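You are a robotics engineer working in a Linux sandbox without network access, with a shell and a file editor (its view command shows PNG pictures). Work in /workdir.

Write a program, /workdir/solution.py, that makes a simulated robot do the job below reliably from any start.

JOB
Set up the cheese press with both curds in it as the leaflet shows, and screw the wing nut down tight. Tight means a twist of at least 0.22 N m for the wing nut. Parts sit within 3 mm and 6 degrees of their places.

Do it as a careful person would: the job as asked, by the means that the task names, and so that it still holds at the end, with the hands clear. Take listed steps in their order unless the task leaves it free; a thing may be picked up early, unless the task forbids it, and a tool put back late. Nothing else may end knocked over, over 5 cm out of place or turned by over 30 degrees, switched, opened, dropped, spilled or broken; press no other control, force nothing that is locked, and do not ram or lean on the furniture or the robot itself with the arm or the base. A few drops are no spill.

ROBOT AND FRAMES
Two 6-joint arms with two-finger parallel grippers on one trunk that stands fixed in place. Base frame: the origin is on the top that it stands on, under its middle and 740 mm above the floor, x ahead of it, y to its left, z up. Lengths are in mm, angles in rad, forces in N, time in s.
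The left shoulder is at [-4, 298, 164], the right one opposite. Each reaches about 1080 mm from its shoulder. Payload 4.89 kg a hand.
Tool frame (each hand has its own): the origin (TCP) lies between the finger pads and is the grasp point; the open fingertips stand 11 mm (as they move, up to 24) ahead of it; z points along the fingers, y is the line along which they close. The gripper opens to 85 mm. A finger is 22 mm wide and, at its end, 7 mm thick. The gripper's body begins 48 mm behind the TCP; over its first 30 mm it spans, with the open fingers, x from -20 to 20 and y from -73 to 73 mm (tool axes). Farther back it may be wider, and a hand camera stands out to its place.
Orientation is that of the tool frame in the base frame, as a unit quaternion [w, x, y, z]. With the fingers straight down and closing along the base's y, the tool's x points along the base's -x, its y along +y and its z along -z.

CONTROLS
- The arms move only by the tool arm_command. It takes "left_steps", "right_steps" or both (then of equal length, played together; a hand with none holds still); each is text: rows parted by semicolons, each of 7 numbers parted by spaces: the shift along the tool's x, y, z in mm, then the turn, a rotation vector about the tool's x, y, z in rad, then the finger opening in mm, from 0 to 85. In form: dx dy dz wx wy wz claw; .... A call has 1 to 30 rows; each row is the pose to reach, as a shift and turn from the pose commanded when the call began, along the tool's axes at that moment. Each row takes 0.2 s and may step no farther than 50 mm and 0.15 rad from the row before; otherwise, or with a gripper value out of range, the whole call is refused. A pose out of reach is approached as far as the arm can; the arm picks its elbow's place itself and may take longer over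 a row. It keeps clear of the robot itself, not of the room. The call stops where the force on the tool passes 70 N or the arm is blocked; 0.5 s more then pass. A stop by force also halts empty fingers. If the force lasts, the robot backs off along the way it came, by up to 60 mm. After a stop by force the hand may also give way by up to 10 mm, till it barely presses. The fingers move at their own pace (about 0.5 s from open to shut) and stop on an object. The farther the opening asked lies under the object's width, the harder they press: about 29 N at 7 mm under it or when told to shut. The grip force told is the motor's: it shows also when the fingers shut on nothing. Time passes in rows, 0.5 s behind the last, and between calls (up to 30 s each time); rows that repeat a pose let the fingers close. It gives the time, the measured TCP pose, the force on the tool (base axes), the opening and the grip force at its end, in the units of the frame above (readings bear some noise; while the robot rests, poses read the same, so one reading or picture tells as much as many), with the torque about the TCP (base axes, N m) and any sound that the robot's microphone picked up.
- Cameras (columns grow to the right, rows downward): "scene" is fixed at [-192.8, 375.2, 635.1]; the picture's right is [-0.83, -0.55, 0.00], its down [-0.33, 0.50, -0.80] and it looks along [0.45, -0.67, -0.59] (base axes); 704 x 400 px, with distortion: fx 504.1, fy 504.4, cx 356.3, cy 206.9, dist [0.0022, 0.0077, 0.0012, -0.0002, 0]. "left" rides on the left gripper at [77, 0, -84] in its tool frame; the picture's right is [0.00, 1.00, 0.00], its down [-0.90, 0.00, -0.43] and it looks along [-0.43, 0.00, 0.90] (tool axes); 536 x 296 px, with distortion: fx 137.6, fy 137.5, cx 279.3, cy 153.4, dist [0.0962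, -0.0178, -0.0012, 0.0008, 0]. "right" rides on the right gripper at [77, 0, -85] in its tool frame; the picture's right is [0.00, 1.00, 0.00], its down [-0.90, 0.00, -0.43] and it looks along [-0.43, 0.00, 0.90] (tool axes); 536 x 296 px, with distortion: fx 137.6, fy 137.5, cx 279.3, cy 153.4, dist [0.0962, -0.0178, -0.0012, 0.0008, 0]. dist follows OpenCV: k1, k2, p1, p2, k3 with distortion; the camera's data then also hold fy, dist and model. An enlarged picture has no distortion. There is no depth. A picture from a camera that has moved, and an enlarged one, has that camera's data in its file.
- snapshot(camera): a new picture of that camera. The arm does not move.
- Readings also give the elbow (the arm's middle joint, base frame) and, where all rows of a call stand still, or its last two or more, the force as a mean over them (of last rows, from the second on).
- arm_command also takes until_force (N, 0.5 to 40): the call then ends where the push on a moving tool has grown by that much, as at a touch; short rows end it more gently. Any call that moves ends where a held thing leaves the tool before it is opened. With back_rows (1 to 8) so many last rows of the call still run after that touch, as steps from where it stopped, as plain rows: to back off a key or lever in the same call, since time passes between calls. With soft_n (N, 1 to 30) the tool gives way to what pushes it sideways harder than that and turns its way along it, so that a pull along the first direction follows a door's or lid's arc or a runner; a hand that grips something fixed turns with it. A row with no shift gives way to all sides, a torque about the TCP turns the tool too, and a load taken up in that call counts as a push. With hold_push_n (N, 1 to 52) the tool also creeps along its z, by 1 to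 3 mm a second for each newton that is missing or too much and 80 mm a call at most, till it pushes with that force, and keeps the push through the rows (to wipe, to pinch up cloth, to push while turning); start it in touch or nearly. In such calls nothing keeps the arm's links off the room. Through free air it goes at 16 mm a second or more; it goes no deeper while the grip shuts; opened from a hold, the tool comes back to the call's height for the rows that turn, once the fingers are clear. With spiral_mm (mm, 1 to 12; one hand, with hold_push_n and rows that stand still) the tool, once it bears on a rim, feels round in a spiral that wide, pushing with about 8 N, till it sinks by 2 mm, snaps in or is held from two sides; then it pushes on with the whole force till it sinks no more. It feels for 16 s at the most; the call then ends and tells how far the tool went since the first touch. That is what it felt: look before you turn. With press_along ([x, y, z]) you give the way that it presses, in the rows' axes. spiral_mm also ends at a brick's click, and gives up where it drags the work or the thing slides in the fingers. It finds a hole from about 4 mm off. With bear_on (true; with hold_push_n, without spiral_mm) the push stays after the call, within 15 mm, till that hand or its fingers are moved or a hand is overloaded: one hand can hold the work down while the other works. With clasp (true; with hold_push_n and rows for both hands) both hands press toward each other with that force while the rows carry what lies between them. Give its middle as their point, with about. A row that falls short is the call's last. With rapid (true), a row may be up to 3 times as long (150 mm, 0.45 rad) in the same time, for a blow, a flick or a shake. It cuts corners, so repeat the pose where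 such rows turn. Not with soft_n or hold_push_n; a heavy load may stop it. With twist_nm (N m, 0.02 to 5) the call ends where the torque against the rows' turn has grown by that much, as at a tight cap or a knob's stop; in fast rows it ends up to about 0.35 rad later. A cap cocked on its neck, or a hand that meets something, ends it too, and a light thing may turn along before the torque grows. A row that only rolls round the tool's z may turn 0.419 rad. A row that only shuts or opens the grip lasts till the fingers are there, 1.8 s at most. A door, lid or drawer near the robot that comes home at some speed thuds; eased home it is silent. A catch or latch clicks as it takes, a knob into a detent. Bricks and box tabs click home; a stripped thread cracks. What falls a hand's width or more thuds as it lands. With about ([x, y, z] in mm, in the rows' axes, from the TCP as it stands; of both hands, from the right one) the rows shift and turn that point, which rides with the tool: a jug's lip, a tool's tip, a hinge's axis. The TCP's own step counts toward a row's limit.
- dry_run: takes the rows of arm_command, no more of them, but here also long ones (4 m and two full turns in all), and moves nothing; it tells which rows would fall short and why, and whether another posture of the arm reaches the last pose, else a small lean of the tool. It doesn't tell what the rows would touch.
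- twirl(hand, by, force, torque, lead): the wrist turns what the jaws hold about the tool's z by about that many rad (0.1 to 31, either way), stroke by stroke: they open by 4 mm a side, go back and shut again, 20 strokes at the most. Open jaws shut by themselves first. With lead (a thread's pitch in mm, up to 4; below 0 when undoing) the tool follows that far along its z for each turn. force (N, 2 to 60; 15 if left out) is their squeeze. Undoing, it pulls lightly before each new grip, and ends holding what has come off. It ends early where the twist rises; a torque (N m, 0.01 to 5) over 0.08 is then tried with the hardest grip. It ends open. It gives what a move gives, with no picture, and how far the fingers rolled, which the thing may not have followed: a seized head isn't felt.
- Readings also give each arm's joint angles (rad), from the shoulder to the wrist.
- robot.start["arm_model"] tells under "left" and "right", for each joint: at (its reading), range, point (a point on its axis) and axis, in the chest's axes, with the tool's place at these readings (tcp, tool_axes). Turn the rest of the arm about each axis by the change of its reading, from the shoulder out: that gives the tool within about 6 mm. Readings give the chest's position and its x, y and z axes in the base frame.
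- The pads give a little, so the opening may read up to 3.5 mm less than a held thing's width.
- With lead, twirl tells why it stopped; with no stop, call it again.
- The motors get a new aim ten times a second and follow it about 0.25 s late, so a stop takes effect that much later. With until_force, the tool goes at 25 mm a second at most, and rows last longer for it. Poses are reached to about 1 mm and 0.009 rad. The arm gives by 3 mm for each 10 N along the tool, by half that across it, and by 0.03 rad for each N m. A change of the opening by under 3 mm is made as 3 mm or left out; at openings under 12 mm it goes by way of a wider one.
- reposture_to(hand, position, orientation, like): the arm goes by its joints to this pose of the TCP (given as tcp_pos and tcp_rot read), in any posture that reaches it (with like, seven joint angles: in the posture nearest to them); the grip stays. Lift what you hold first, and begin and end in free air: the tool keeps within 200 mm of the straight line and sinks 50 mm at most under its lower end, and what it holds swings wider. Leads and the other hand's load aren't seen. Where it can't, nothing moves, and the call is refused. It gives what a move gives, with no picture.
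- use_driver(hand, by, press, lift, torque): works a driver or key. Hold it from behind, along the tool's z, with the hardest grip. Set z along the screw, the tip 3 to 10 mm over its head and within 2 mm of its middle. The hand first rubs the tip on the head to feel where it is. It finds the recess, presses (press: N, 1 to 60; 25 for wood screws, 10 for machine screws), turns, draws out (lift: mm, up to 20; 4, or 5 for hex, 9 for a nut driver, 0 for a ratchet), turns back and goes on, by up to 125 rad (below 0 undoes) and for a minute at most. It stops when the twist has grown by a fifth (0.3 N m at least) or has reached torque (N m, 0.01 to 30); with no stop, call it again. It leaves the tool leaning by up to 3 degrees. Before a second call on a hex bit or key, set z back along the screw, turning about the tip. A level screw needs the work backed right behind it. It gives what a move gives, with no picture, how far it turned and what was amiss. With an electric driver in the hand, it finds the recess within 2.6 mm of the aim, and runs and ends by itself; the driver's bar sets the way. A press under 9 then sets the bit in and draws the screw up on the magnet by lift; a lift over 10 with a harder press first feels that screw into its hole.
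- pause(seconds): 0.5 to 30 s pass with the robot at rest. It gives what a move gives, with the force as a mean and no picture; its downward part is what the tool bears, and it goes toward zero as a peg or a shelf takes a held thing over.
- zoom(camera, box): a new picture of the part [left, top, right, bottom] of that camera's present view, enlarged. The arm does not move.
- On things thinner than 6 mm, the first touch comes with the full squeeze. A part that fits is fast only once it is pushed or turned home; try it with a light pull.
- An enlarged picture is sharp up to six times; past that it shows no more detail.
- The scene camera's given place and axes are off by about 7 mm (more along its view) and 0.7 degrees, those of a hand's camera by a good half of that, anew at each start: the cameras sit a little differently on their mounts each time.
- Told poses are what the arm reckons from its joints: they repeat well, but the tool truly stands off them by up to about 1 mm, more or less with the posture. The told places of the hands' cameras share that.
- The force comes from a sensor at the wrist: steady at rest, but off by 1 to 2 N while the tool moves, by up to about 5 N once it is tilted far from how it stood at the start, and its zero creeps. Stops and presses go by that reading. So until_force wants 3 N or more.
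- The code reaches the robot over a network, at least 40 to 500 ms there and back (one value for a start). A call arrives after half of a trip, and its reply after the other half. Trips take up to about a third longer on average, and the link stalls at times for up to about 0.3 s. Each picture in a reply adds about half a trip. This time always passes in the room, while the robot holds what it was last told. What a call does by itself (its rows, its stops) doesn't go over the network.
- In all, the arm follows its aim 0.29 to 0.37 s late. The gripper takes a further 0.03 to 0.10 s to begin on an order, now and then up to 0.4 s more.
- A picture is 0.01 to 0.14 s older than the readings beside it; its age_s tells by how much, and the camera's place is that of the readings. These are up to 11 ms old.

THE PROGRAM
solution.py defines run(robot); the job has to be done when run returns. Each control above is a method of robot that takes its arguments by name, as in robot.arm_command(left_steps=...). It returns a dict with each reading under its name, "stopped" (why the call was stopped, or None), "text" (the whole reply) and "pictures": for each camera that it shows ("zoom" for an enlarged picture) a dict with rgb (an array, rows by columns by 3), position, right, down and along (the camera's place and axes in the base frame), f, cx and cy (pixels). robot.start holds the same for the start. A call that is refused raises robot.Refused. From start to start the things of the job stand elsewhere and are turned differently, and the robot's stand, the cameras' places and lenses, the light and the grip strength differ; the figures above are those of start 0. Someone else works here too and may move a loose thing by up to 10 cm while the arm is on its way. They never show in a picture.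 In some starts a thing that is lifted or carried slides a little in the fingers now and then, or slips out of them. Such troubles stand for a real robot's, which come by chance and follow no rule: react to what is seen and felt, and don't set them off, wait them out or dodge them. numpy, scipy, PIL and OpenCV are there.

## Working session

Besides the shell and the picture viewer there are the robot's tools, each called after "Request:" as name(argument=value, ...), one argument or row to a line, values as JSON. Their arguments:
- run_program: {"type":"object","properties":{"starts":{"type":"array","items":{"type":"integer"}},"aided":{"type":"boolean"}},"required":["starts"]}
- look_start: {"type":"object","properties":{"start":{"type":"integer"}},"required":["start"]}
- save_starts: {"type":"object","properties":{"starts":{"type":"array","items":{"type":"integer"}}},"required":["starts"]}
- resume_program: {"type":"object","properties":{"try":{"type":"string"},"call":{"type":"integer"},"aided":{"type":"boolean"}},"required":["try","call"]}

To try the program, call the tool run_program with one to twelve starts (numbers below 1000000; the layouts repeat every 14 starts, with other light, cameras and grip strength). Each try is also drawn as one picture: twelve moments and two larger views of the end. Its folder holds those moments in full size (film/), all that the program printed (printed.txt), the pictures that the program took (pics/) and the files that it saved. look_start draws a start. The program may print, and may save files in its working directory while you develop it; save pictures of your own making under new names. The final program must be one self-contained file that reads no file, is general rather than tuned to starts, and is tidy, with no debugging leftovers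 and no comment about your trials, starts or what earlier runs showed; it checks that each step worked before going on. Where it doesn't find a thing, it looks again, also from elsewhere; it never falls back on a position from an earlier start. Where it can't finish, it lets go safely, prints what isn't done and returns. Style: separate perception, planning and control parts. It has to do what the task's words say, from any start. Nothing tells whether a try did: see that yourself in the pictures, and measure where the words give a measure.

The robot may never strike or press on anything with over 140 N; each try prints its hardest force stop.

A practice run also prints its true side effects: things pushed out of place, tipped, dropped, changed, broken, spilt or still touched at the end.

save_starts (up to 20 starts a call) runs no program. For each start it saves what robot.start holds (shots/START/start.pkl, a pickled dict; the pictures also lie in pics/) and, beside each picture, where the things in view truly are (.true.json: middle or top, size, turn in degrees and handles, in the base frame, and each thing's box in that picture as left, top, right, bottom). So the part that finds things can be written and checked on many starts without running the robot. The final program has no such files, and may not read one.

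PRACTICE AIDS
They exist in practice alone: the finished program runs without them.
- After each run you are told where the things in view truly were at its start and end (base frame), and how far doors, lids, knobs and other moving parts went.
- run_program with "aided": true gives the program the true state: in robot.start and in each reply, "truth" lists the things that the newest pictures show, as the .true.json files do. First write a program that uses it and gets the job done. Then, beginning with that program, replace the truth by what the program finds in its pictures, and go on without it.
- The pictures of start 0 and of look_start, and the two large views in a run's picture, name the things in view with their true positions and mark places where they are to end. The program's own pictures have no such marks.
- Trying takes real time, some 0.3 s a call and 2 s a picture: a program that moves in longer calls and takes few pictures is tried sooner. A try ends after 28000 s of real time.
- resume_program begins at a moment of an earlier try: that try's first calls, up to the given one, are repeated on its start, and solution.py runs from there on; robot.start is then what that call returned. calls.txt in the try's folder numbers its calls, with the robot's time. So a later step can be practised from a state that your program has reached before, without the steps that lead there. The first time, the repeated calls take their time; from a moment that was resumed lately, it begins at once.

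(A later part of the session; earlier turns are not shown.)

```bash
cd /workdir; cat src/s3_control.py; cat src/s1a_fit.py
```

```text
# ======================================================================================
# CONTROL
# ======================================================================================

SERVO_ERROR = np.diag([0.5, 0.5, 0.5, 0.003, 0.003, 0.003]) ** 2   # of a reached pose's shift and turn


class Trouble(Exception):
    """A step did not go as it should; it may be tried again."""


class Slipped(Trouble):
    """The held part left the fingers."""


def separation(pose, other):
    """How far two poses are apart, a turn counted at 150 mm from its axis."""
    return np.hypot(length((pose - other)[:3, 3]), 150 * length(rotation_of(inverse(pose) @ other)))


def nearest_on(path, pose):
    """The stretch of the path that passes nearest to the pose, and the nearest pose on it."""
    candidates = []
    for a, b in zip(path, path[1:]):
        row, reached = (np.r_[step[:3, 3], 150 * rotation_of(step)] for step in (inverse(a) @ b, inverse(a) @ pose))
        candidates.append(between(a, b, np.clip(row @ reached / (row @ row + 1e-9), 0, 1)))
    return min(enumerate(candidates), key=lambda candidate: separation(candidate[1], pose))


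def paced(start, leg, step):
    """Poses along the leg, at most step mm apart, that begin and end gently."""
    path = [start, *leg]
    sizes = [max(length(b[:3, 3] - a[:3, 3]) / step, length(rotation_of(inverse(a) @ b)) / 0.13, 1e-6)
             for a, b in zip(path, path[1:])]
    marks = np.r_[0, np.cumsum(sizes)]
    if marks[-1] < 0.005:
        return []
    strides = np.r_[0.5, np.ones(int(np.ceil(marks[-1])) - 1), 0.5] if step > 5 else np.ones(int(np.ceil(marks[-1])))
    poses = []
    for mark in np.cumsum(strides) / strides.sum() * marks[-1]:
        k = min(np.searchsorted(marks, mark), len(sizes))
        poses.append(between(path[k - 1], path[k], (mark - marks[k - 1]) / sizes[k - 1]))
    return poses


class Hand:
    """One of the robot's hands. Rows count from its commanded pose, so it keeps track of that as aim."""

    def __init__(self, robot, side):
        self.robot, self.side = robot, side
        self.lens = robot.start["pictures"][side]
        self.note(robot.start)
        self.reset_aim()
        self.opening = min(self.width, OPEN)
        self.holding = self.firm = False
        self.camera = inverse(self.pose) @ camera_pose(self.lens)

    def note(self, reply):
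        def reading(name):
            return np.array(reply[f"{self.side}_{name}"], float)

        w, x, y, z = reading("tcp_rot")
        self.pose = shift(*reading("tcp_pos")) @ turn(Rotation.from_quat([x, y, z, w]).as_rotvec())
        self.joints = reading("joint angles")[[0, 1, 3, 4, 5, 6]]
        self.width, self.squeeze = float(reading("grip_width")), float(reading("grip_force"))
        self.force, self.torque = reading("force"), reading("wrist_torque")

    def reset_aim(self):
        """Take the measured pose for the commanded one. doubt is the aim's covariance about the point pivot."""
        self.aim, self.pivot, self.doubt = self.pose, self.pose[:3, 3], 4 * SERVO_ERROR

    def correct_aim(self):
        """Weigh the aim against the pose at which the hand came to rest, as a Kalman filter does."""
        lever = np.eye(6)
        lever[:3, 3:] = np.cross(self.aim[:3, 3] - self.pivot, np.eye(3))
        doubt = lever @ self.doubt @ lever.T + SERVO_ERROR / 16
        gain = doubt @ np.linalg.inv(doubt + SERVO_ERROR)
        change = gain @ np.r_[(self.pose - self.aim)[:3, 3], rotation_of(self.pose @ inverse(self.aim))]
        self.pivot, self.doubt = self.aim[:3, 3] + change[:3], doubt - gain @ doubt
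        self.aim = shift(*self.pivot) @ turn(change[3:]) @ shift(*-self.aim[:3, 3]) @ self.aim

    def rows(self, poses):
        steps = [inverse(self.aim) @ pose for pose in poses]
        text = ";".join(" ".join(f"{v:.5f}" for v in (*s[:3, 3], *rotation_of(s), self.opening)) for s in steps)
        return {f"{self.side}_steps": text}

    def play(self, poses, **options):
        """Run through the poses, a row each. Returns why the robot stopped early, or None."""
        while poses:
            swept = np.cumsum([length(rotation_of(inverse(a) @ b)) for a, b in zip([self.aim, *poses], poses)])
            count = int(np.clip((swept < PI + 0.003).sum(), 1, 30))
            start, rows, poses = self.aim, poses[:count], poses[count:]
            reply = self.robot.arm_command(**self.rows(rows), **options)
            self.note(reply)
            stop = reply["stopped"]
            row, self.aim = nearest_on([start, *rows], self.pose) if stop else (count, rows[-1])
            allowance = 6 + 0.6 * length(self.force) + 0.01 * length(self.aim[:3, 3] - self.pivot)
            if "now the measured" in (stop or "") or separation(self.aim, self.pose) > allowance:
                self.reset_aim()
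                stop = stop or "the arm fell short"
            if self.holding and self.firm and (self.squeeze < 0.7 or self.width < 1.2):
                self.holding = False
                raise Slipped("the part slipped out of the fingers")
            if stop and "left the tool" in stop:   # a light grip sets this off too; a picture will tell
                rest = [*rows[row:], *poses]
                poses = [*paced(self.aim, rest[:1], 20.0), *rest[1:]]
            elif stop:
                return stop
        return None

    def move(self, *legs, step=40.0):
        """Move through free air along the legs and come to rest. If the arm is held up, it goes back a little."""
        path = [self.aim]
        for leg in legs:
            path += paced(path[-1], leg, step)
        if len(path) == 1:
            return
        stop = self.play([*path[1:], path[-1], path[-1]])
        if stop:
            row, _ = nearest_on(path, self.pose)
            self.play(paced(self.aim, path[row::-1][:3], 15.0))
            raise Trouble(f"the arm did not get through ({stop})")
        self.correct_aim()

    def feel(self, leg, speed, force=4.0):
        """Go along the leg at that speed (mm/s) until something is touched. True if it was."""
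        return bool(self.play([*paced(self.aim, leg, speed * 0.2), leg[-1]], until_force=force))

    def set_fingers(self, opening):
        self.opening = float(np.clip(opening, 0, OPEN))
        self.play([self.aim, self.aim])

    def grip(self, width):
        """Close on a thing of that width. True if it is held."""
        self.set_fingers(width - 8)
        self.holding = self.firm = max(width - 3.6, 1.4) < self.width < width + 2.5 and self.squeeze > 8
        return self.holding

    def cradle(self, width):
        """Close on a soft thing just enough to carry it, well short of a dent. True if that was done.

        So light a grip hardly shows in the readings; only a picture tells whether it holds.
        """
        for _ in range(4):
            self.set_fingers(width - 5.3)
            if self.width < width - 3.7:
                self.holding, self.firm = True, False
                break
            self.set_fingers(width + 2)
        return self.holding

    def release(self, opening):
        self.holding = False
        self.set_fingers(opening)

    def picture(self, points=None):
        """An enlarged picture that shows these points; without them, all that lies clear of the fingers."""
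        height, width = self.lens["rgb"].shape[:2]
        centre = np.array([self.lens["cx"], self.lens["cy"]])
        if points is None:
            box = [centre[0] - 0.27 * width, 0, centre[0] + 0.27 * width, 0.54 * height]
        else:
            local = apply(inverse(self.pose @ self.camera), points)
            flat = (local[:, :2] / np.maximum(local[:, 2:], 10)).clip(-1.8, 1.8)
            square = (flat ** 2).sum(axis=1, keepdims=True).clip(0, 3.5)
            k1, k2 = self.lens["dist"][:2]
            pixels = centre + self.lens["f"] * flat * (1 + k1 * square + k2 * square ** 2)
            low, high = pixels.min(axis=0), pixels.max(axis=0)
            size = np.array([width, height])
            half = size / 2 * np.clip(((high - low + 12) / size).max(), 1 / 6, 1)
            middle = np.clip((low + high) / 2, half, size - half)
            box = [*(middle - half), *(middle + half)]
        picture = self.robot.zoom(camera=self.side, box=[int(round(v)) for v in box])["pictures"]["zoom"]
        self.pose = camera_pose(picture) @ inverse(self.camera)
        return picture


# ======================================================================================
# PERCEPTION
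# ======================================================================================

def camera_pose(picture):
    """The camera's pose as the robot tells it."""
    u, _, v = np.linalg.svd(np.array([picture[key] for key in ("right", "down", "along")]).T)
    pose = shift(*picture["position"])
    pose[:3, :3] = u @ v
    return pose


@dataclass
class Mount:
    """How the camera truly sits, relative to its told pose."""
    error: np.ndarray = field(default_factory=lambda: np.eye(4))


class View:
    """A picture without distortion.

    What is known to stand in its way is given as screens, (solid, pose) pairs, and as balls.
    """

    def __init__(self, picture, mount, screens=(), balls=None):
        self.rgb, self.told, self.mount = picture["rgb"], camera_pose(picture), mount
        self.focal, self.centre = picture["f"], np.array([picture["cx"], picture["cy"]]) - 0.5
        self.screens = list(screens)
        self.open = np.zeros(self.rgb.shape[:2], np.uint8)
        self.open[3:-3, 3:-3] = 1
        if balls:
            self.cover(*balls)
        smooth = cv2.GaussianBlur(self.rgb.astype(np.float32), (0, 0), 0.9)
        red, green, blue = np.log(smooth + 4).transpose(2, 0, 1)
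        self.tints = np.dstack([red - green, blue - green, green])
        channels = smooth @ np.array([[0.4, 0.4, 0.4], [1, -1, 0], [0.35, 0.35, -0.7]], np.float32).T
        level = cv2.GaussianBlur(channels[..., 0], (0, 0), 5)[..., None] + 30
        self.slopes = [cv2.Sobel(channels, -1, dx, 1 - dx) / (8 * level) for dx in (1, 0)]
        self.grain = float(np.percentile(np.hypot(*map(length, self.slopes)), 35))

    @property
    def camera(self):
        return self.told @ self.mount.error

    @property
    def eye(self):
        return self.camera[:3, 3]

    def project(self, points):
        local = apply(inverse(self.camera), points)
        return local[..., :2] / np.maximum(local[..., 2:], 1) * self.focal + self.centre

    def rays(self, pixels):
        flat = (np.asarray(pixels, float) - self.centre) / self.focal
        return np.concatenate([flat, np.ones_like(flat[..., :1])], axis=-1) @ self.camera[:3, :3].T

    def cover(self, centres, radii):
        height, width = self.open.shape
        rays = unit(self.rays(np.dstack(np.meshgrid(np.arange(1.5, width, 4), np.arange(1.5, height, 4)))))
        offsets = centres - self.eye
        clear = (rays @ offsets.T < np.sqrt(np.maximum(length(offsets) ** 2 - radii ** 2, 0))).all(axis=2)
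        self.open &= np.kron(clear, np.ones((4, 4), np.uint8))[:height, :width]

    def sample(self, points):
        """The pixels (rows, columns) at which the points show, and whether they do."""
        pixels = np.rint(self.project(points)).astype(int).clip(0, np.array(self.open.shape[::-1]) - 1)
        index = pixels[..., 1], pixels[..., 0]
        return index, self.open[index] > 0

    def sees(self, points, screens=()):
        return self.sample(points)[1] & ~hidden(points, self.eye, [*self.screens, *screens])

    def edges(self, pixels, normals, reach):
        """Offsets (px) and weights of the clearest edges that cross each normal."""
        steps = np.arange(-reach, reach + 0.1, 0.5)
        grid = (pixels[:, None] + steps[:, None] * normals[:, None]).astype(np.float32)
        dx, dy = (cv2.remap(slope, grid[..., 0], grid[..., 1], cv2.INTER_CUBIC) for slope in self.slopes)
        nx, ny = normals.T[..., None, None]
        across, along = length(dx * nx + dy * ny), length(dy * nx - dx * ny)
        before, middle, after = across[:, :-2], across[:, 1:-1], across[:, 2:]
        clear = np.maximum(middle - 1.5 * along[:, 1:-1] - self.grain, 0)
        weight = np.where((middle > before) & (middle >= after), clear / (clear + 0.006 + self.grain), 0)
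        offset = steps[1:-1] + 0.25 * (after - before) / np.maximum(2 * middle - before - after, 1e-9)
        best = np.argsort(-weight, axis=1)[:, :8]
        return np.take_along_axis(offset, best, 1).clip(-reach, reach), np.take_along_axis(weight, best, 1)


def hidden(points, eye, screens, grow=1.0):
    """Which points lie behind one of the (solid, pose) pairs."""
    result = np.zeros(len(points), bool)
    for solid, pose in screens:
        back = inverse(pose)
        result |= solid.hides(apply(back, points), apply(back, eye), grow)
    return result


class Trace:
    """A shape's outline in a view and the edges found near it, measured in mm across the line of sight."""

    def __init__(self, shape, pose, view, screens, reach):
        points, tangents = shape.outline(apply(inverse(pose), view.eye))
        points, tangents = apply(pose, points), tangents @ pose[:3, :3].T
        seen = view.sees(points, screens)
        self.points, tangents = points[seen], tangents[seen]
        if not seen.any():
            return
        camera = view.camera
        pixels = view.project(self.points)
        normals = unit(view.project(self.points + 0.1 * tangents) - pixels) @ np.array([[0, 1], [-1, 0]])
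        self.pixel = apply(inverse(camera), self.points)[:, 2] / view.focal
        recede = -(normals * (pixels - view.centre)).sum(axis=1) / view.focal
        self.gradient = np.c_[normals, recede] @ camera[:3, :3].T
        offsets, self.weights = view.edges(pixels, normals, int(np.clip(reach / self.pixel.min(), 5, 90)))
        self.offsets = offsets * self.pixel[:, None]

    def jacobian(self, frame):
        """How the outline moves with shifts along the frame's axes and turns about them."""
        return np.hstack([self.gradient @ frame[:3, :3],
                          np.cross(self.points - frame[:3, 3], self.gradient) @ frame[:3, :3]])


class Evidence:
    """Several traces as one problem, linear in the unknowns."""

    def __init__(self, traces, jacobians):
        self.jacobian = np.vstack(jacobians)
        self.offsets, self.weights = (np.vstack([getattr(t, key) for t in traces]) for key in ("offsets", "weights"))
        self.sigma = np.hypot(0.9 * np.concatenate([t.pixel for t in traces]), 0.15)

    def agreement(self, change, widen=1.0):
        misses = self.offsets - (self.jacobian @ change)[:, None]
        return self.weights * np.exp(-0.5 * (misses / (widen * self.sigma[:, None])) ** 2)

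    def search(self, slack):
        """The best change within the slack, by a swarm that draws together."""
        random = np.random.default_rng(0)
        rows = np.arange(len(self.sigma))
        scatter = length(self.jacobian * slack)
        bins = np.linspace(-4, 4, 241)
        swarm = random.normal(size=(2500, len(slack))) * 1.2
        for spread in (0.3, 0.2, 0.13, 0.08, 0.05, 0.03, 0.02):
            width = np.hypot(self.sigma, 0.7 * spread * scatter)
            span = scatter + self.sigma
            misses = self.offsets[:, None] - (bins * span[:, None])[..., None]
            table = (self.weights[:, None] * np.exp(-0.5 * (misses / width[:, None, None]) ** 2)).max(axis=2)
            cells = np.rint(((swarm * slack) @ self.jacobian.T / span + 4) * 30).astype(int).clip(0, 240)
            score = table[rows, cells].mean(axis=1) - 0.004 * (swarm ** 2).sum(axis=1)
            best = swarm[np.argsort(-score)[:30]]
            swarm = np.vstack([best, np.repeat(best, 25, axis=0) + random.normal(size=(750, len(slack))) * spread])
        return best[0] * slack

    def settle(self, slack, done):
        """The change that brings the outline onto its nearest edges; done is the change made so far."""
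        change = np.zeros(len(slack))
        scaled = self.jacobian * slack
        for widen in (2.0, 1.6, 1.3, 1.0, 1.0):
            agreement = self.agreement(change, widen)
            nearest = agreement.argmax(axis=1)[:, None]
            weight = np.take_along_axis(agreement, nearest, 1)[:, 0] / self.sigma ** 2 / 3
            target = np.take_along_axis(self.offsets, nearest, 1)[:, 0]
            change = slack * np.linalg.solve(scaled.T * weight @ scaled + np.eye(len(slack)),
                                             scaled.T * weight @ target - done / np.maximum(slack, 1e-9))
        return change


def nudged(pose, frame, change):
    return frame @ shift(*change[:3]) @ turn(change[3:]) @ inverse(frame) @ pose


def spun(part, angle):
    """The part's pose after a turn about the vertical through its middle."""
    return nudged(part.pose, shift(*part.middle), np.r_[0, 0, 0, Z * angle])


def fit(shape, pose, views, slack, frame=None, screens=()):
    """Fit a shape's outline to the views, starting at pose.

    slack tells how far it may shift along and turn about the axes of frame (by default the base's
    axes at the part's middle). Returns the pose and the share of the outline that lies on edges.
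    """
    slack, done = np.array(slack, float), np.zeros(6)
    if frame is None:
        frame = shift(*apply(pose, Z * shape.height / 2))
    wide = 3 * (length(slack[:3]) + length(slack[3:]) * shape.radius / 2)
    for reach in (wide, 2.0, 1.0, 1.0):
        traces = [t for t in (Trace(shape, pose, view, screens, reach) for view in views) if len(t.points)]
        if sum(len(t.points) for t in traces) < 20:
            return pose, 0.0
        evidence = Evidence(traces, [t.jacobian(frame) for t in traces])
        change = evidence.search(slack) if reach is wide else evidence.settle(slack, done)
        pose, done = nudged(pose, frame, change), done + change
    return pose, float(evidence.agreement(change, 1.3).max(axis=1).mean())


def best_fit(shape, guesses, *arguments, **options):
    return max((fit(shape, guess, *arguments, **options) for guess in guesses), key=lambda found: found[1])


def calibrate(mount, sightings):
    """Correct the camera's mount so that parts fit in all their views at once.

    sightings are (part, its views, its slack). The parts' poses are corrected too. Returns the fit's quality.
    """
    slack = np.concatenate([[4, 4, 4, 0.007, 0.007, 0.007], *(own for _, _, own in sightings)])
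    done = np.zeros(len(slack))
    for round_ in range(6):
        traces, jacobians = [], []
        for k, (part, views, _) in enumerate(sightings, 1):
            for view in views:
                seen = part.pose
                if round_ < 2:
                    loose = np.array([4, 4, 2, 0, 0, 0.02 * bool(part.shape.period)]) / (1 + 2 * round_)
                    seen, quality = fit(part.shape, seen, [view], loose)
                    if quality < 0.35:
                        continue
                trace = Trace(part.shape, seen, view, (), 1.5)
                if len(trace.points) < 20:
                    continue
                jacobian = np.zeros((len(trace.points), len(slack)))
                jacobian[:, :6] = -trace.jacobian(view.camera)
                jacobian[:, 6 * k:6 * k + 6] = trace.jacobian(shift(*part.pose[:3, 3]))
                if round_ < 2:
                    moved = trace.points - apply(part.pose @ inverse(seen), trace.points)
                    trace.offsets = np.tile((moved * trace.gradient).sum(axis=1)[:, None], trace.offsets.shape[1])
                    trace.pixel = trace.pixel + 3.0 / (1 + 4 * round_)
                traces.append(trace)
                jacobians.append(jacobian)
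        if not traces:
            return 0.0
        evidence = Evidence(traces, jacobians)
        change = evidence.settle(slack, done)
        done += change
        mount.error = mount.error @ shift(*change[:3]) @ turn(change[3:6])
        for k, (part, _, _) in enumerate(sightings, 1):
            part.pose = nudged(part.pose, shift(*part.pose[:3, 3]), change[6 * k:6 * k + 6])
    return float(evidence.agreement(change, 1.3).max(axis=1).mean())
```

```bash
cd /workdir; cat src/s1b_scan.py; cat dev/drv.py; cat dev/stress.py; cat dev/whole.py
```

```text
# Colours as View.tints has them, less the table's: redness, blueness and brightness; then the leeway in hue.
COLOURS = {PRESS: (0.49, -0.38, -0.15, 0.13), PAN: (0.19, 0.09, -0.05, 0.16), MOULD: (0.20, 0.09, 0.25, 0.10),
           CURD: (0.23, 0.04, 0.65, 0.13), FOLLOWER: (0.40, -0.21, 0.05, 0.12), BAR: (0.46, -0.40, -0.55, 0.18),
           SPRING: (0.87, 0.00, -0.60, 0.30), WASHER: (0.30, 0.03, -0.05, 0.14), NUT: (0.40, -0.70, -0.60, 0.35),
           SLATE: (0.14, 0.19, 0.05, 0.08), PEG_BLOCK: (0.30, -0.12, -0.05, 0.10)}
PEG_TOP = 20.0   # where the washer waits
# The turns by which parts fall over.
FALLS = {MOULD: [Y * PI / 2], CURD: [Y * PI / 2], SPRING: [Y * PI / 2], FOLLOWER: [Y * 2.046, -Y * 2.046],
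         NUT: [side * X * lean for lean in (2.12, PI / 2) for side in (1, -1)]}
CELL = 2.5
FOUND = 0.32   # the least agreement with the pictures at which a part counts as seen
ZENITH = np.array([0.1, 0.1, 1e5])


def table_colour(views):
    tints = np.vstack([view.tints[::4, ::4].reshape(-1, 3) for view in views])
    colour = np.median(tints[(tints[:, 0] < -0.07) & (tints[:, 1] < 0.02)], axis=0)
    return np.median(tints[length(tints[:, :2] - colour[:2]) < 0.12], axis=0)


def is_table(tints):
    """Whether colours, less the table's, show the bare table."""
    return length(tints[..., :2]) < 0.125 - 0.04 * tints[..., 2].clip(-1.5, 0)


def likeness(shape, tints):
    *colour, leeway = COLOURS[shape]
    return np.exp(-0.5 * length((tints - np.float32(colour)) / np.float32([leeway, leeway, 0.7])) ** 2)


def face(shape, pose, eye):
    """Points on the side of a part that the eye sees, a little inside its outline."""
    points = shape.cloud[::len(shape.cloud) // 400 + 1]
    local_eye = apply(inverse(pose), eye)
    points = points[~shape.solid.hides(points, local_eye, -0.3)]
    depth = shape.solid.distance(points - 1.5 * unit(local_eye - points))
    return apply(pose, points[depth <= np.median(depth) + 0.1])


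def surface_tints(part, views, table, screens=()):
    tints = [np.zeros((0, 3))]
    for view in views:
        points = face(part.shape, part.pose, view.eye)
        tints.append(view.tints[view.sample(points[view.sees(points, screens)])[0]] - table)
    return np.vstack(tints)


def right_way_up(mould, views, screens):
    """A mould's outline is the same both ways up, but its open end is lit more unevenly. Returns its pose."""
    def openness(pose):
        points = apply(pose, np.vstack([ring(radius, MOULD.height)[0] for radius in (10, 20, 27.5)]))
        total = 0.0
        for view in views:
            seen = view.sees(points, screens)
            if seen.mean() > 0.7 and unit(view.eye - points.mean(axis=0)) @ pose[:3, 2] > 0.2:
                brightness = view.tints[view.sample(points[seen])[0]][:, 2]
                total += np.ptp(np.percentile(brightness, [8, 92])) - 0.33
        return total

    return max((mould.pose, MOULD.upended(mould.pose)), key=openness)


def on_table(shape):
    """The slack of a part that stands on the table."""
    return [5, 5, 0.4, 0, 0, 0.05 if shape.period else 0]


def above_table(part):
    """The part's pose, raised if it was measured to reach into the table."""
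    return shift(z=max(-part.underside, 0)) @ part.pose


def stances(shape):
    """The ways in which a loose part may rest."""
    poses = [np.eye(4), shift(z=PEG_TOP)] if shape is WASHER else [np.eye(4)]
    for tipped in map(turn, FALLS.get(shape, ())):
        cloud = apply(tipped, shape.cloud)
        poses.append(shift(*-cloud.mean(axis=0)[:2], -cloud[:, 2].min()) @ tipped)
    return poses


def kindred_stances(part):
    """The ways to rest at the part's place that are tipped to the same side as it is."""
    frame = placed([*part.cloud.mean(axis=0)[:2], 0], yaw_of(part.pose))
    return [frame @ stance for stance in stances(part.shape) if stance[2, :2] @ part.pose[2, :2] > 0.5]


def likely_poses(part):
    """Poses worth trying for a part: a nut may have turned about its own axis, or lie on its hub or its wings."""
    if part.shape is not NUT:
        return [part.pose]
    rolled = [part.pose @ turn(Z * angle) for angle in (0, 0.35, -0.35, 0.75)]
    return rolled + [pose @ turn(Z * angle) for pose in kindred_stances(part) for angle in (0, 0.33, -0.33)]


class Scan:
    """The table as a set of views shows it, on a grid of cells."""

    def __init__(self, views, table, least=FOUND):
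        self.views, self.table, self.least = views, table, least
        x, y = np.meshgrid(np.arange(-120, 740, CELL), np.arange(-800, 340, CELL))
        self.cells = np.dstack([x, y, 0 * x])
        self.levels = {}
        self.bare = ndimage.binary_opening(self.shows_table(self.cells) > 0, np.ones((3, 3)))
        patches, _ = ndimage.label(self.bare)
        main = patches == np.bincount(patches[self.bare], minlength=2).argmax()
        self.corners = cv2.boxPoints(cv2.minAreaRect(self.cells[main][:, :2].astype(np.float32)))
        self.top = self.region(self.corners)

    def region(self, points, grow=0.0):
        """The cells under the hull of the points."""
        mask = np.zeros(self.cells.shape[:2], np.uint8)
        corners = np.rint((points[:, :2] - self.cells[0, 0, :2]) / CELL).astype(np.int32)
        cv2.fillConvexPoly(mask, cv2.convexHull(corners), 1)
        return ndimage.distance_transform_edt(1 - mask) * CELL <= grow if mask.any() else mask > 0

    def shows_table(self, points):
        """How many views see the bare table through each point."""
        count = 0
        for view in self.views:
            index, seen = view.sample(points)
            count += seen & ndimage.binary_erosion(is_table(view.tints - self.table), np.ones((3, 3)))[index]
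        return count

    def level(self, z):
        """For each cell at that height: the edge that the views agree on, with its angle doubled, and the colour."""
        if z not in self.levels:
            edges, tints, count = 0, 0, 0
            for view in self.views:
                pixels = view.project(self.cells + Z * z).astype(np.float32)
                seen, tint, dx, dy = (cv2.remap(image, pixels, None, cv2.INTER_NEAREST)
                                      for image in (view.open, view.tints, *view.slopes))
                by_y, by_x = np.gradient(pixels, axis=(0, 1))
                along = by_x + 1j * by_y
                doubled = ((dx * along[..., :1] + dy * along[..., 1:]) ** 2).sum(axis=2)
                clear = np.maximum(np.sqrt((dx * dx + dy * dy).sum(axis=2)) - 1.5 * view.grain, 0)
                edges += seen * doubled / (abs(doubled) + 1e-12) * clear / (clear + 0.02)
                tints += seen[..., None] * (tint - self.table)
                count += seen.astype(np.float32)
            self.levels[z] = edges / (count + 1), tints / np.maximum(count, 1)[..., None]
        return self.levels[z]

    @staticmethod
    def gather(layer, points, weights):
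        """For each cell, the weighted mean of layer(z) over the points, taken as offsets from the cell."""
        steps = np.rint(points[:, :2] / CELL).astype(int)
        reach, heights = abs(steps).max(), 8 * np.rint(points[:, 2] / 8).astype(int)
        total = 0
        for z in np.unique(heights):
            kernel = np.zeros((2 * reach + 1,) * 2, np.float32)
            np.add.at(kernel, tuple((steps[heights == z] + reach).T[::-1]), weights[heights == z])
            total += cv2.filter2D(np.ascontiguousarray(layer(z)), -1, kernel, borderType=cv2.BORDER_CONSTANT)
        return total / len(points)

    def guesses(self, shape, stance, allowed, count):
        """The poses in that stance whose outline and colour from above match best, with their scores."""
        colour = functools.lru_cache(maxsize=None)(lambda z: likeness(shape, self.level(z)[1]))
        yaws = np.arange(0, PI if lean_of(stance) else shape.period or 0.01, np.clip(9 / shape.radius, 0.1, 0.4))
        eye = apply(inverse(stance), ZENITH)
        points, tangents = shape.outline(eye)
        points, tangents = apply(stance, points), tangents @ stance[:3, :3].T
        level = (points[:, 2] > 3) & (points[:, 2] < 70) & (abs(tangents[:, 2]) < 0.8)
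        top = face(shape, stance, ZENITH)
        top = top[top[:, 2] < 70]
        low, high = top.min(axis=0) - 9, top.max(axis=0) + 9
        border = np.vstack([side for side, _ in rectangle(*(high - low)[:2] / 2, np.median(top[:, 2]))])
        patch = np.vstack([top, border + (low + high) * [0.5, 0.5, 0]])
        contrast = np.r_[np.full(len(top), 1 / len(top)), np.full(len(border), -1 / len(border))] * len(patch)
        scores = []
        for yaw in yaws:
            doubled = -np.exp(2j * (np.arctan2(tangents[level, 1], tangents[level, 0]) + yaw))
            outline = apply(turn(Z * yaw), points[level])
            scores.append(self.gather(lambda z: self.level(z)[0].real, outline, doubled.real)
                          + self.gather(lambda z: self.level(z)[0].imag, outline, doubled.imag)
                          + 0.6 * self.gather(colour, apply(turn(Z * yaw), patch), contrast))
        best, turned = np.max(scores, axis=0) * allowed, np.argmax(scores, axis=0)
        found = []
        for _ in range(count):
            cell = np.unravel_index(best.argmax(), best.shape)
            found.append((best[cell], placed(self.cells[cell], yaws[turned[cell]]) @ stance))
            best[length(self.cells - self.cells[cell]) < min(shape.radius, 30)] = 0
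        return found

    def calibrate(self):
        """Correct the camera's mount roughly, from the parts that are found even without that."""
        parts = [Part(shape, pose) for shape, count in ((PRESS, 1), (PAN, 1), (MOULD, 2))
                 for _, pose in self.guesses(shape, np.eye(4), self.top, count)]
        calibrate(self.views[0].mount, [(part, self.views, on_table(part.shape)) for part in parts])

    def verify(self, shape, pose, screens, askew=False):
        """Fit a guess to the views. Returns how well outline and colour agree, and the part."""
        screens = [(solid, place) for solid, place in screens if flat_gap(place, pose) < 170]
        spin = min(3 / shape.radius, 0.2) if shape.period or lean_of(pose) > 0.5 else 0
        rise = 0.5 if shape in (PRESS, SLATE, PEG_BLOCK) else 4
        fitted, quality = fit(shape, pose, self.views, [2.5, 2.5, rise, 0, 0, spin], screens=screens)
        if askew or shape is CURD or (shape is NUT and lean_of(pose) > 0.5):
            tilt = min(4 / shape.radius, 0.12)
            leaning, better = fit(shape, fitted, self.views, [2.5, 2.5, 3, tilt, tilt, 3 * spin], screens=screens)
            if better > quality + 0.04:
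                fitted, quality = leaning, better
        part = Part(shape, fitted)
        if shape is MOULD:
            part.pose = right_way_up(part, self.views, screens)
        tints = surface_tints(part, self.views, self.table, screens)
        if not len(tints) or part.underside < -6:
            return 0.0, part
        return quality * np.sqrt(np.median(likeness(shape, tints))), Part(shape, above_table(part))

    def find_press(self, before=None, riders=()):
        """The press's pose, or None. riders are the parts that were on it when it stood at the pose before."""
        poses = [pose for _, pose in self.guesses(PRESS, np.eye(4), self.top, 3)]
        if before is not None:
            poses = [before, *(placed(pose[:3, 3], yaw_of(before) + wrapped(yaw_of(pose) - yaw_of(before), PI))
                               for pose in poses)]
        fits = [self.verify(PRESS, pose, [(part.shape.solid, pose @ inverse(before) @ part.pose) for part in riders])
                for pose in poses]
        log("find", "press", fits)
        merit, press = max(fits, key=lambda entry: entry[0])
        return press.pose if merit > FOUND else None

    def find(self, shape, count, known, hints=()):
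        """Up to count parts of that shape, apart from the known ones. hints are further poses to try."""
        allowed, screens = self.top.copy(), [part.screen for part in known]
        for part in known:
            if part.shape not in (SLATE, PEG_BLOCK):
                allowed &= ~self.region(part.cloud, 5)
        guesses = [guess for stance in stances(shape) for guess in self.guesses(shape, stance, allowed, count + 2)]
        least = 0.6 * max(score for score, _ in guesses)
        fits = [self.verify(shape, pose, screens) for score, pose in guesses if score > least]
        fits += [self.verify(shape, pose, screens, askew=True) for pose in hints]
        log("find", shape.name, fits)
        found = []
        for merit, part in sorted(fits, key=lambda entry: -entry[0]):
            if merit > self.least and all(length(part.middle - other.middle) > 1.6 * shape.radius for other in found):
                found.append(part)
        return found[:count]

    def clutter(self, known, robot):
        """Points on whatever else stands on the table, as tall as the views leave room for.

        robot is the capsules that stand on the table.
        """
        suspect = self.top & ~self.bare
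        for part in known:
            suspect &= ~self.region(part.cloud, 7)
        points = self.cells[suspect]
        screens = [part.screen for part in known]
        seen = sum(view.sample(points)[1] & ~hidden(points, view.eye, screens, 4.0) for view in self.views)
        suspect[suspect] = (seen > 0) & (capsule_distance(points + 10 * Z, robot) > 25)
        suspect = ndimage.binary_dilation(ndimage.binary_opening(suspect, np.ones((4, 4))))[::3, ::3]
        columns = self.cells[::3, ::3][suspect][:, None] + np.arange(4, 290, 8.0)[:, None] * Z
        filled = np.logical_and.accumulate(self.shows_table(columns) == 0, axis=1)
        heights = np.zeros(suspect.shape, int)
        heights[suspect] = filled.sum(axis=1)
        buried = ndimage.minimum_filter(heights, 3)[suspect] - 1
        return columns[filled & (np.arange(filled.shape[1]) >= buried[:, None])]
"""dev driver: logging, overlays, checkpoints"""
import sys; sys.path.insert(0,'/workdir/dev')
import sol, pickle, os, time, traceback
from viz import *
from rec import Rec
LOG=[sys.stdout];R=[None];T0=time.time()
SH={s.name:s for s in(PRESS,PAN,MOULD,CURD,FOLLOWER,BAR,SPRING,WASHER,NUT,SLATE,PEG_BLOCK)}
def fmt(a):
    if isinstance(a,(float,np.floating)): return '%.2f'%a
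    if isinstance(a,list) and a and isinstance(a[0],tuple) and isinstance(a[0][-1],Part): return ' '.join('%.2f@%s'%(m,p.middle.round().astype(int).tolist()) for m,p in sorted(a,key=lambda e:-e[0])[:4])
    return str(a)
def pic(v): return dict(rgb=v.rgb,position=v.told[:3,3],right=v.told[:3,0],down=v.told[:3,1],along=v.told[:3,2],f=v.focal,cx=v.centre[0]+.5,cy=v.centre[1]+.5)
def log(*a,show=None,truth=(),checkpoint=None,show_all=False):
    extra=[(t['centre'][2],t['yaw']) for t in R[0].last.get('truth') or [] if t['name'] in truth] if truth else []
    print('[#%d]'%R[0].n,*map(fmt,a),*extra,flush=True,file=LOG[0])
    if a[0] in('trouble','tight','aside','slid','no grip','no route'): print('[#%d]'%R[0].n,*map(fmt,a))
    if show:
        views,shape,pose,screens=show
        name='v%03d_%s_%s'%(R[0].n,a[0],shape.name.split()[-1])
        pickle.dump((a[0],shape.name,pose,views[0].mount.error,[(pic(v),[p for _,p in v.screens],R[0].width) for v in views]),open(name+'.pkl','wb'))
        cv2.imwrite(name+'.jpg',np.hstack([cv2.resize(overlay(v,[(shape,pose)],screens),(1072,588)) for v in views[-3:]]))
    if a[0] in('stock','built','trouble','mount'): save(R[1],a[0])
sol.log=log
def save(w,tag):
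    P=lambda L:[(p.shape.name,p.pose) for p in L]
    st=dict(mount=w.mount.error,fixtures=w.fixtures,clutter=w.clutter,press=w.press and w.press.pose,loose=P(w.loose),props=P(w.props),table=w.table,corners=w.table_corners,hold=w.hold,depth=w.depth_error,
        built=[(LEAFLET.index(s),p.pose) for s,p in w.built.items()],load=w.load and (w.load.shape.name,w.load.pose),aim=w.hand.aim,opening=w.hand.opening,holding=w.hand.holding,start=R[0].start0)
    if tag=='stock': st['overview']=[(pic(v),v.screens[0][1],v.open) for v in w.overview]
    pickle.dump(st,open('state_%03d_%s.pkl'%(R[0].n,tag),'wb')); print('   t=%.0f real=%.0f'%(R[0].t,time.time()-T0),file=LOG[0])
def restore(robot,f):
    st=pickle.load(open(f,'rb'));now=robot.start;robot.start=robot.start0=st['start']
    w=Workshop(robot);R[1:]=[w]
    if 'right_tcp_pos' not in now: now=robot.pause(seconds=.5)
    w.hand.note(now);w.hand.aim=st['aim'];w.mount.error=st['mount'];w.fixtures=st['fixtures'];w.clutter=st['clutter'];w.press=st['press'] is not None and Part(PRESS,st['press']) or None
    w.loose=[Part(SH[n],p) for n,p in st['loose']];w.props=[Part(SH[n],p) for n,p in st['props']];w.built={LEAFLET[k]:Part(LEAFLET[k].shape,p) for k,p in st['built']}
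    w.load=st['load'] and Part(SH[st['load'][0]],st['load'][1]);w.hand.opening=st['opening'];w.hand.holding=st['holding'];w.hand.firm=st['holding'] and st['load'][0]!='curd';w.table=st['table'];w.table_corners=st.get('corners',np.float32([[-100,-510],[690,-510],[690,330],[-100,330]]));w.hold=st['hold'];w.depth_error=st.get('depth',0)
    for p,tool,op in st.get('overview',[]): w.overview.append(View(p,w.mount));w.overview[-1].open=op
    return w
def whole(robot):
    LOG[0]=open('log.txt','w')
    R[0]=Rec(robot);R[0].start0=robot.start;init=Workshop.__init__
    def hook(self,r): init(self,r);R[1:]=[self]
    Workshop.__init__=hook
    sol.run(R[0])
def resume(robot,f,recover=False,steps=99):
    LOG[0]=open('log.txt','w')
    R[0]=Rec(robot);R[0].n=int(f.split('state_')[1][:3]);w=restore(R[0],f)
    if recover: w.recover()
    for seat in [s for s in LEAFLET if s not in w.built][:steps]: 
        w.persist(w.fit_part,seat)
        if seat.shape is CURD: w.persist(w.centre,seat)
        log('built',seat.shape.name)
    if len(w.built)==len(LEAFLET): w.persist(w.tighten)
    w.stand_down()
class Fake:
    def __init__(s,st): s.start=st;s.n=0;s.t=0;s.width=85
def offline(f):
    R[0]=Fake(pickle.load(open(f,'rb'))['start']);return restore(R[0],f)
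"""practice only: lay parts on their sides (or the washer on the table) before their step"""
from drv import *
import drv
def lay(w,seat,rs,invert=False,spot=None):
    shape=seat.shape;part=min((p for p in w.loose if p.shape is shape),key=lambda p:flat_gap(p.pose,w.press.pose));space=w.space(part)
    if shape is WASHER:
        w.take(part,seat);w.set_aside();return
    tilts=list(rs.permutation([.65,-.65]))+[.8,-.8,.45,-.45]
    holds={NUT:[Hold(43,58,(0,0,16),3,heading=PI/2)],CURD:[Hold(55,76,(0,0,21),8)]}.get(shape,HOLDS[shape])
    if invert: holds=[Hold(65,OPEN,(0,0,14),10)];tilts=[2.3,-2.3,2.1,-2.1]
    if not any(way_to_take(space,part,h,t) for t in tilts for h in holds) and not invert:
        w.fetch(part,seat);part=w.set_aside();space=w.space(part)
    keep=sol.choose_grasp,sol.ways_to_rest,sol.is_handy
    def choose(space,part,*a): return next(filter(None,(way_to_take(space,part,h,t) for t in tilts for h in holds)),None)
    def ways(part,grip):
        for angle in ((PI-.05,PI-.3) if invert else (rs.uniform(1.2,1.7) if shape is NUT else 1.5,1.45,1.3,1.15)):
            lean=min([turn(s*grip[:3,1]*angle) for s in(-1,1)],key=lambda l:(l@grip)[2,2]);t=Part(shape,turn(Z*rs.uniform(0,2*PI))@lean)
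            yield shift(*-t.middle[:2],-t.underside)@t.pose,2*PI
    try:
        sol.choose_grasp=choose;w.take(part,seat)
        sol.ways_to_rest,sol.is_handy=ways,lambda *a:True;w.set_aside()
    finally: sol.choose_grasp,sol.ways_to_rest,sol.is_handy=keep
def stress(robot,shapes,seed):
    rs=np.random.default_rng(seed);todo=list(shapes);orig=Workshop.fit_part
    def fit_part(w,seat):
        if seat.shape in todo and not w.load and any(p.shape is seat.shape for p in w.loose):
            todo.remove(seat.shape);log('aside','HARNESS lays',seat.shape.name);lay(w,seat,rs);w.recover()
        return orig(w,seat)
    Workshop.fit_part=fit_part;whole(robot)
def lab(robot,shapes,seed):
    rs=np.random.default_rng(seed);LOG[0]=open('log.txt','w');R[0]=Rec(robot);R[0].start0=robot.start;w=Workshop(R[0]);R[1:]=[w]
    w.clear_the_view();w.persist(w.calibrate_camera)
    def right(seat):
        if not w.load:
            parts=[p for p in w.loose if p.shape is seat.shape]
            if not parts: raise Trouble('not found')
            w.fetch(min(parts,key=lambda p:(not p.tipped,flat_gap(p.pose,w.press.pose))),seat)
        w.set_aside()
    for shape in shapes:
        rake=isinstance(shape,list);shape=shape[0] if rake else shape
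        inv=shape=='inv';shape=MOULD if inv else shape;seat=last_seat(shape)
        try:
            log('aside','HARNESS lays',shape.name);lay(w,seat,rs)
            if inv: w.recover();w.loose=[p for p in w.loose if p.shape is not MOULD or p.tipped]+[];lay(w,seat,rs,True)
        except (Trouble,ValueError) as e: print('harness trouble',e)
        w.recover();log('aside','LIES',[(p.middle.round().tolist(),round(np.degrees(lean_of(p.pose))),round(np.degrees(np.arcsin(p.pose[2,0])))) for p in w.loose if p.shape is shape])
        if rake:
            try:
                part=min((p for p in w.loose if p.shape is shape),key=lambda p:not p.tipped);sp=w.space(part);room=sp.floor_plan();cl=part.cloud[::5]
                for b in rs.permutation(16)*PI/8:
                    way=turn(Z*b)[:3,0];back=((cl-part.middle)@way).min()
                    if min(room(cl+d*way).min() for d in (20,40,70))<25 or sp.inland(part.middle+70*way)<-20: continue
                    plan=way_to_push(sp,part,b,[shift(back+a,0,8) for a in(-11,20,40,60,55)],shift(*60*way)@part.pose,quarters=[int(rs.integers(4))])
                    if plan: break
                log('aside','HARNESS rakes',part.middle,way,np.degrees(yaw_of(plan.tools[0])-b),'axis',part.pose[:3,2]);w.hand.opening=8;w.inspect(part,backed(plan.tools[0],45),True,.05);w.push(part,plan);w.recover()
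                log('aside','RAKED',[(p.middle.round().tolist(),round(np.degrees(lean_of(p.pose)))) for p in w.loose if p.shape is shape],Part(shape,plan.outcome).middle)
            except (Trouble,ValueError,AttributeError) as e: print('harness trouble',e);w.recover()
        try: w.persist(right,seat);print('RIGHTED',shape.name,'#',R[0].n)
        except Trouble as e: print('FAILED',shape.name,e);break
    w.stand_down()
import sys; sys.path.insert(0,'/workdir/dev')
from drv import whole
def run(robot): whole(robot)
```

```bash
cd /workdir; ls runs | tail -15; grep -n "find press\|trouble\|no route\|built\|stock" runs/038_start88/log.txt | cut -c1-260 | sed -n 1,70p; cat runs/038_start88/printed.txt | tail -30 | cut -c1-200
```

```text
036_start5
037_start3
037_start5
038_start85
038_start86
038_start87
038_start88
038_start89
038_start90
038_start91
038_start92
038_start93
038_start94
038_start95
038_start96
1:[#31] find press 0.53@[399, -381, 90] 0.31@[397, -355, 90] 0.26@[402, -418, 90]
12:[#31] stock [('press base', [399.0, -381.0, 90.0], 0), ('slate', [398.0, -206.0, 4.0], 0), ('peg block', [423.0, -557.0, 5.0], 0), ('whey pan', [236.0, -421.0, 8.0], 0), ('cheese mould', [120.0, -280.0, 32.0], 0), ('cheese mould', [334.0, -91.0, 32.0], 0), 
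36:[#70] trouble
38:[#99] find press 0.54@[398, -381, 90] 0.54@[398, -381, 90] 0.31@[397, -355, 90] 0.27@[401, -418, 90]
49:[#99] stock [('press base', [398.0, -381.0, 90.0], 0), ('slate', [398.0, -206.0, 4.0], 0), ('peg block', [423.0, -557.0, 5.0], 0), ('whey pan', [181.0, -79.0, 8.0], 0), ('cheese mould', [333.0, -91.0, 32.0], 0), ('cheese mould', [120.0, -280.0, 32.0], 0), (
64:[#126] built whey pan
78:[#151] built cheese mould
92:[#177] built cheese mould
112:[#220] built curd
132:[#261] built curd
137:[#270] trouble
139:[#299] find press 0.35@[398, -381, 90] 0.31@[398, -381, 90] 0.30@[361, 180, 90] 0.21@[361, 149, 90]
147:[#299] stock [('press base', [398.0, -381.0, 90.0], 0), ('whey pan', [399.0, -381.0, 32.0], 0), ('cheese mould', [394.0, -329.0, 58.0], 0), ('cheese mould', [403.0, -432.0, 59.0], 0), ('curd', [395.0, -328.0, 52.0], 0), ('curd', [402.0, -433.0, 52.0], 0), 
161:[#324] built follower
175:[#350] built follower
190:[#377] built crossbar
204:[#403] built spring
218:[#429] built washer
227:[#442] trouble
229:[#471] find press 0.35@[361, 180, 90] 0.34@[398, -381, 91] 0.31@[398, -381, 90] 0.25@[361, 149, 90]
233:[#471] stock [('press base', [361.0, 180.0, 90.0], 0), ('whey pan', [361.0, 180.0, 31.0], 0), ('cheese mould', [361.0, 232.0, 58.0], 0), ('cheese mould', [362.0, 129.0, 58.0], 0), ('curd', [362.0, 233.0, 52.0], 0), ('curd', [361.0, 127.0, 51.0], 0), ('foll
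236:[#474] trouble
238:[#503] find press 0.35@[361, 180, 90] 0.35@[361, 180, 90] 0.32@[398, -381, 90] 0.25@[361, 149, 90]
242:[#503] stock [('press base', [361.0, 180.0, 90.0], 0), ('whey pan', [361.0, 180.0, 31.0], 0), ('cheese mould', [361.0, 232.0, 58.0], 0), ('cheese mould', [362.0, 129.0, 58.0], 0), ('curd', [362.0, 233.0, 52.0], 0), ('curd', [361.0, 127.0, 51.0], 0), ('foll
245:[#506] trouble
247:[#535] find press 0.36@[361, 180, 90] 0.35@[361, 180, 90] 0.32@[398, -381, 90] 0.26@[361, 149, 90]
251:[#535] stock [('press base', [361.0, 180.0, 90.0], 0), ('whey pan', [361.0, 180.0, 31.0], 0), ('cheese mould', [361.0, 232.0, 58.0], 0), ('cheese mould', [362.0, 129.0, 58.0], 0), ('curd', [362.0, 233.0, 52.0], 0), ('curd', [361.0, 127.0, 51.0], 0), ('foll
254:[#538] trouble
256:[#567] find press 0.36@[361, 180, 90] 0.35@[361, 180, 90] 0.34@[398, -381, 90] 0.25@[361, 149, 90]
260:[#567] stock [('press base', [361.0, 180.0, 90.0], 0), ('whey pan', [361.0, 180.0, 31.0], 0), ('cheese mould', [361.0, 232.0, 58.0], 0), ('cheese mould', [362.0, 129.0, 58.0], 0), ('curd', [362.0, 233.0, 52.0], 0), ('curd', [361.0, 127.0, 51.0], 0), ('foll
267:[#582] trouble
269:[#612] find press 0.35@[361, 180, 90] 0.35@[361, 180, 90] 0.32@[398, -381, 90] 0.25@[361, 149, 90]
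273:[#612] stock [('press base', [361.0, 180.0, 90.0], 0), ('whey pan', [361.0, 180.0, 31.0], 0), ('cheese mould', [361.0, 233.0, 58.0], 0), ('cheese mould', [362.0, 129.0, 58.0], 0), ('curd', [362.0, 233.0, 52.0], 0), ('curd', [361.0, 128.0, 51.0], 0), ('foll
280:[#627] trouble
282:[#657] find press 0.35@[361, 180, 90] 0.35@[361, 180, 90] 0.30@[398, -381, 90] 0.25@[361, 149, 90]
286:[#657] stock [('press base', [361.0, 180.0, 90.0], 0), ('whey pan', [361.0, 180.0, 31.0], 0), ('cheese mould', [361.0, 232.0, 58.0], 0), ('cheese mould', [362.0, 129.0, 58.0], 0), ('curd', [362.0, 233.0, 52.0], 0), ('curd', [361.0, 127.0, 51.0], 0), ('foll
298:[#684] trouble
300:[#714] find press 0.36@[361, 180, 90] 0.36@[361, 180, 90] 0.30@[398, -381, 90] 0.26@[361, 149, 90]
304:[#714] stock [('press base', [361.0, 180.0, 90.0], 0), ('whey pan', [361.0, 180.0, 31.0], 0), ('cheese mould', [361.0, 233.0, 58.0], 0), ('cheese mould', [362.0, 129.0, 58.0], 0), ('curd', [362.0, 233.0, 52.0], 0), ('curd', [361.0, 128.0, 51.0], 0), ('foll
346:[#802] trouble
[#503] aside PUSH wing nut 8.00 5 37.24 [ 178.71 -459.45    7.63] [ 217.6  -401.24    7.63]
Trouble: the arm did not get through (the arm fell short).
[#506] trouble
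[#535] aside PUSH wing nut 8.00 5 37.24 [ 178.72 -459.56    7.63] [ 217.61 -401.36    7.63]
Trouble: the arm did not get through (the arm fell short).
[#538] trouble
[#567] aside PUSH wing nut 8.00 5 37.24 [ 178.92 -459.6     7.63] [ 217.81 -401.4     7.63]
[#577] aside PUSH wing nut 8.00 5 37.24 [ 217.72 -401.92    7.63] [ 263.92 -421.06    7.63]
Trouble: the wing nut is not where it was.
[#582] trouble
[#612] aside PUSH wing nut 8.00 5 37.24 [ 185.61 -443.31    7.63] [ 213.39 -401.73    7.63]
[#622] aside PUSH wing nut 8.00 5 37.24 [ 213.92 -402.66    7.63] [ 252.81 -344.46    7.63]
Trouble: the wing nut is not where it was.
[#627] trouble
[#657] aside PUSH wing nut 8.00 5 37.24 [ 205.09 -401.86    9.08] [ 226.31 -380.64    9.08]
[#666] aside PUSH wing nut 8.00 5 37.24 [ 226.72 -380.96    9.08] [ 261.16 -297.81    9.08]
[#671] aside PUSH wing nut 8.00 5 37.24 [ 232.86 -387.13    8.98] [ 254.32 -279.25    8.98]
[#680] aside PUSH wing nut 28 2 14.32 [ 254.43 -279.24    8.98] [ 253.75 -285.09    7.63]
Trouble: the wing nut is not where it was.
[#684] trouble
[#714] aside PUSH wing nut 28 2 25.78 [ 242.08 -334.61    9.  ] [ 239.96 -340.09    7.63]
[#718] aside PUSH wing nut 28 2 25.78 [ 242.19 -334.54    8.97] [ 240.13 -340.03    7.63]
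[#727] aside PUSH wing nut 8.00 5 14.32 [ 239.97 -339.97    7.63] [ 210.71 -192.86    7.63]
[#742] aside PUSH wing nut 28 2 14.32 [ 209.35 -188.84    9.5 ] [ 207.57 -194.45    7.63]
[#763] aside [257.92 -70.93  16.1 ] 120.91
[#782] aside [234.6  -63.25   7.62] 35.52
Trouble: the rod is not where it was.
[#802] trouble
Stopped: too many attempts went wrong. Not done: putting the wing nut on, tightening the wing nut.
[#802] aside [360.  -80.    2.5] 0.00
```

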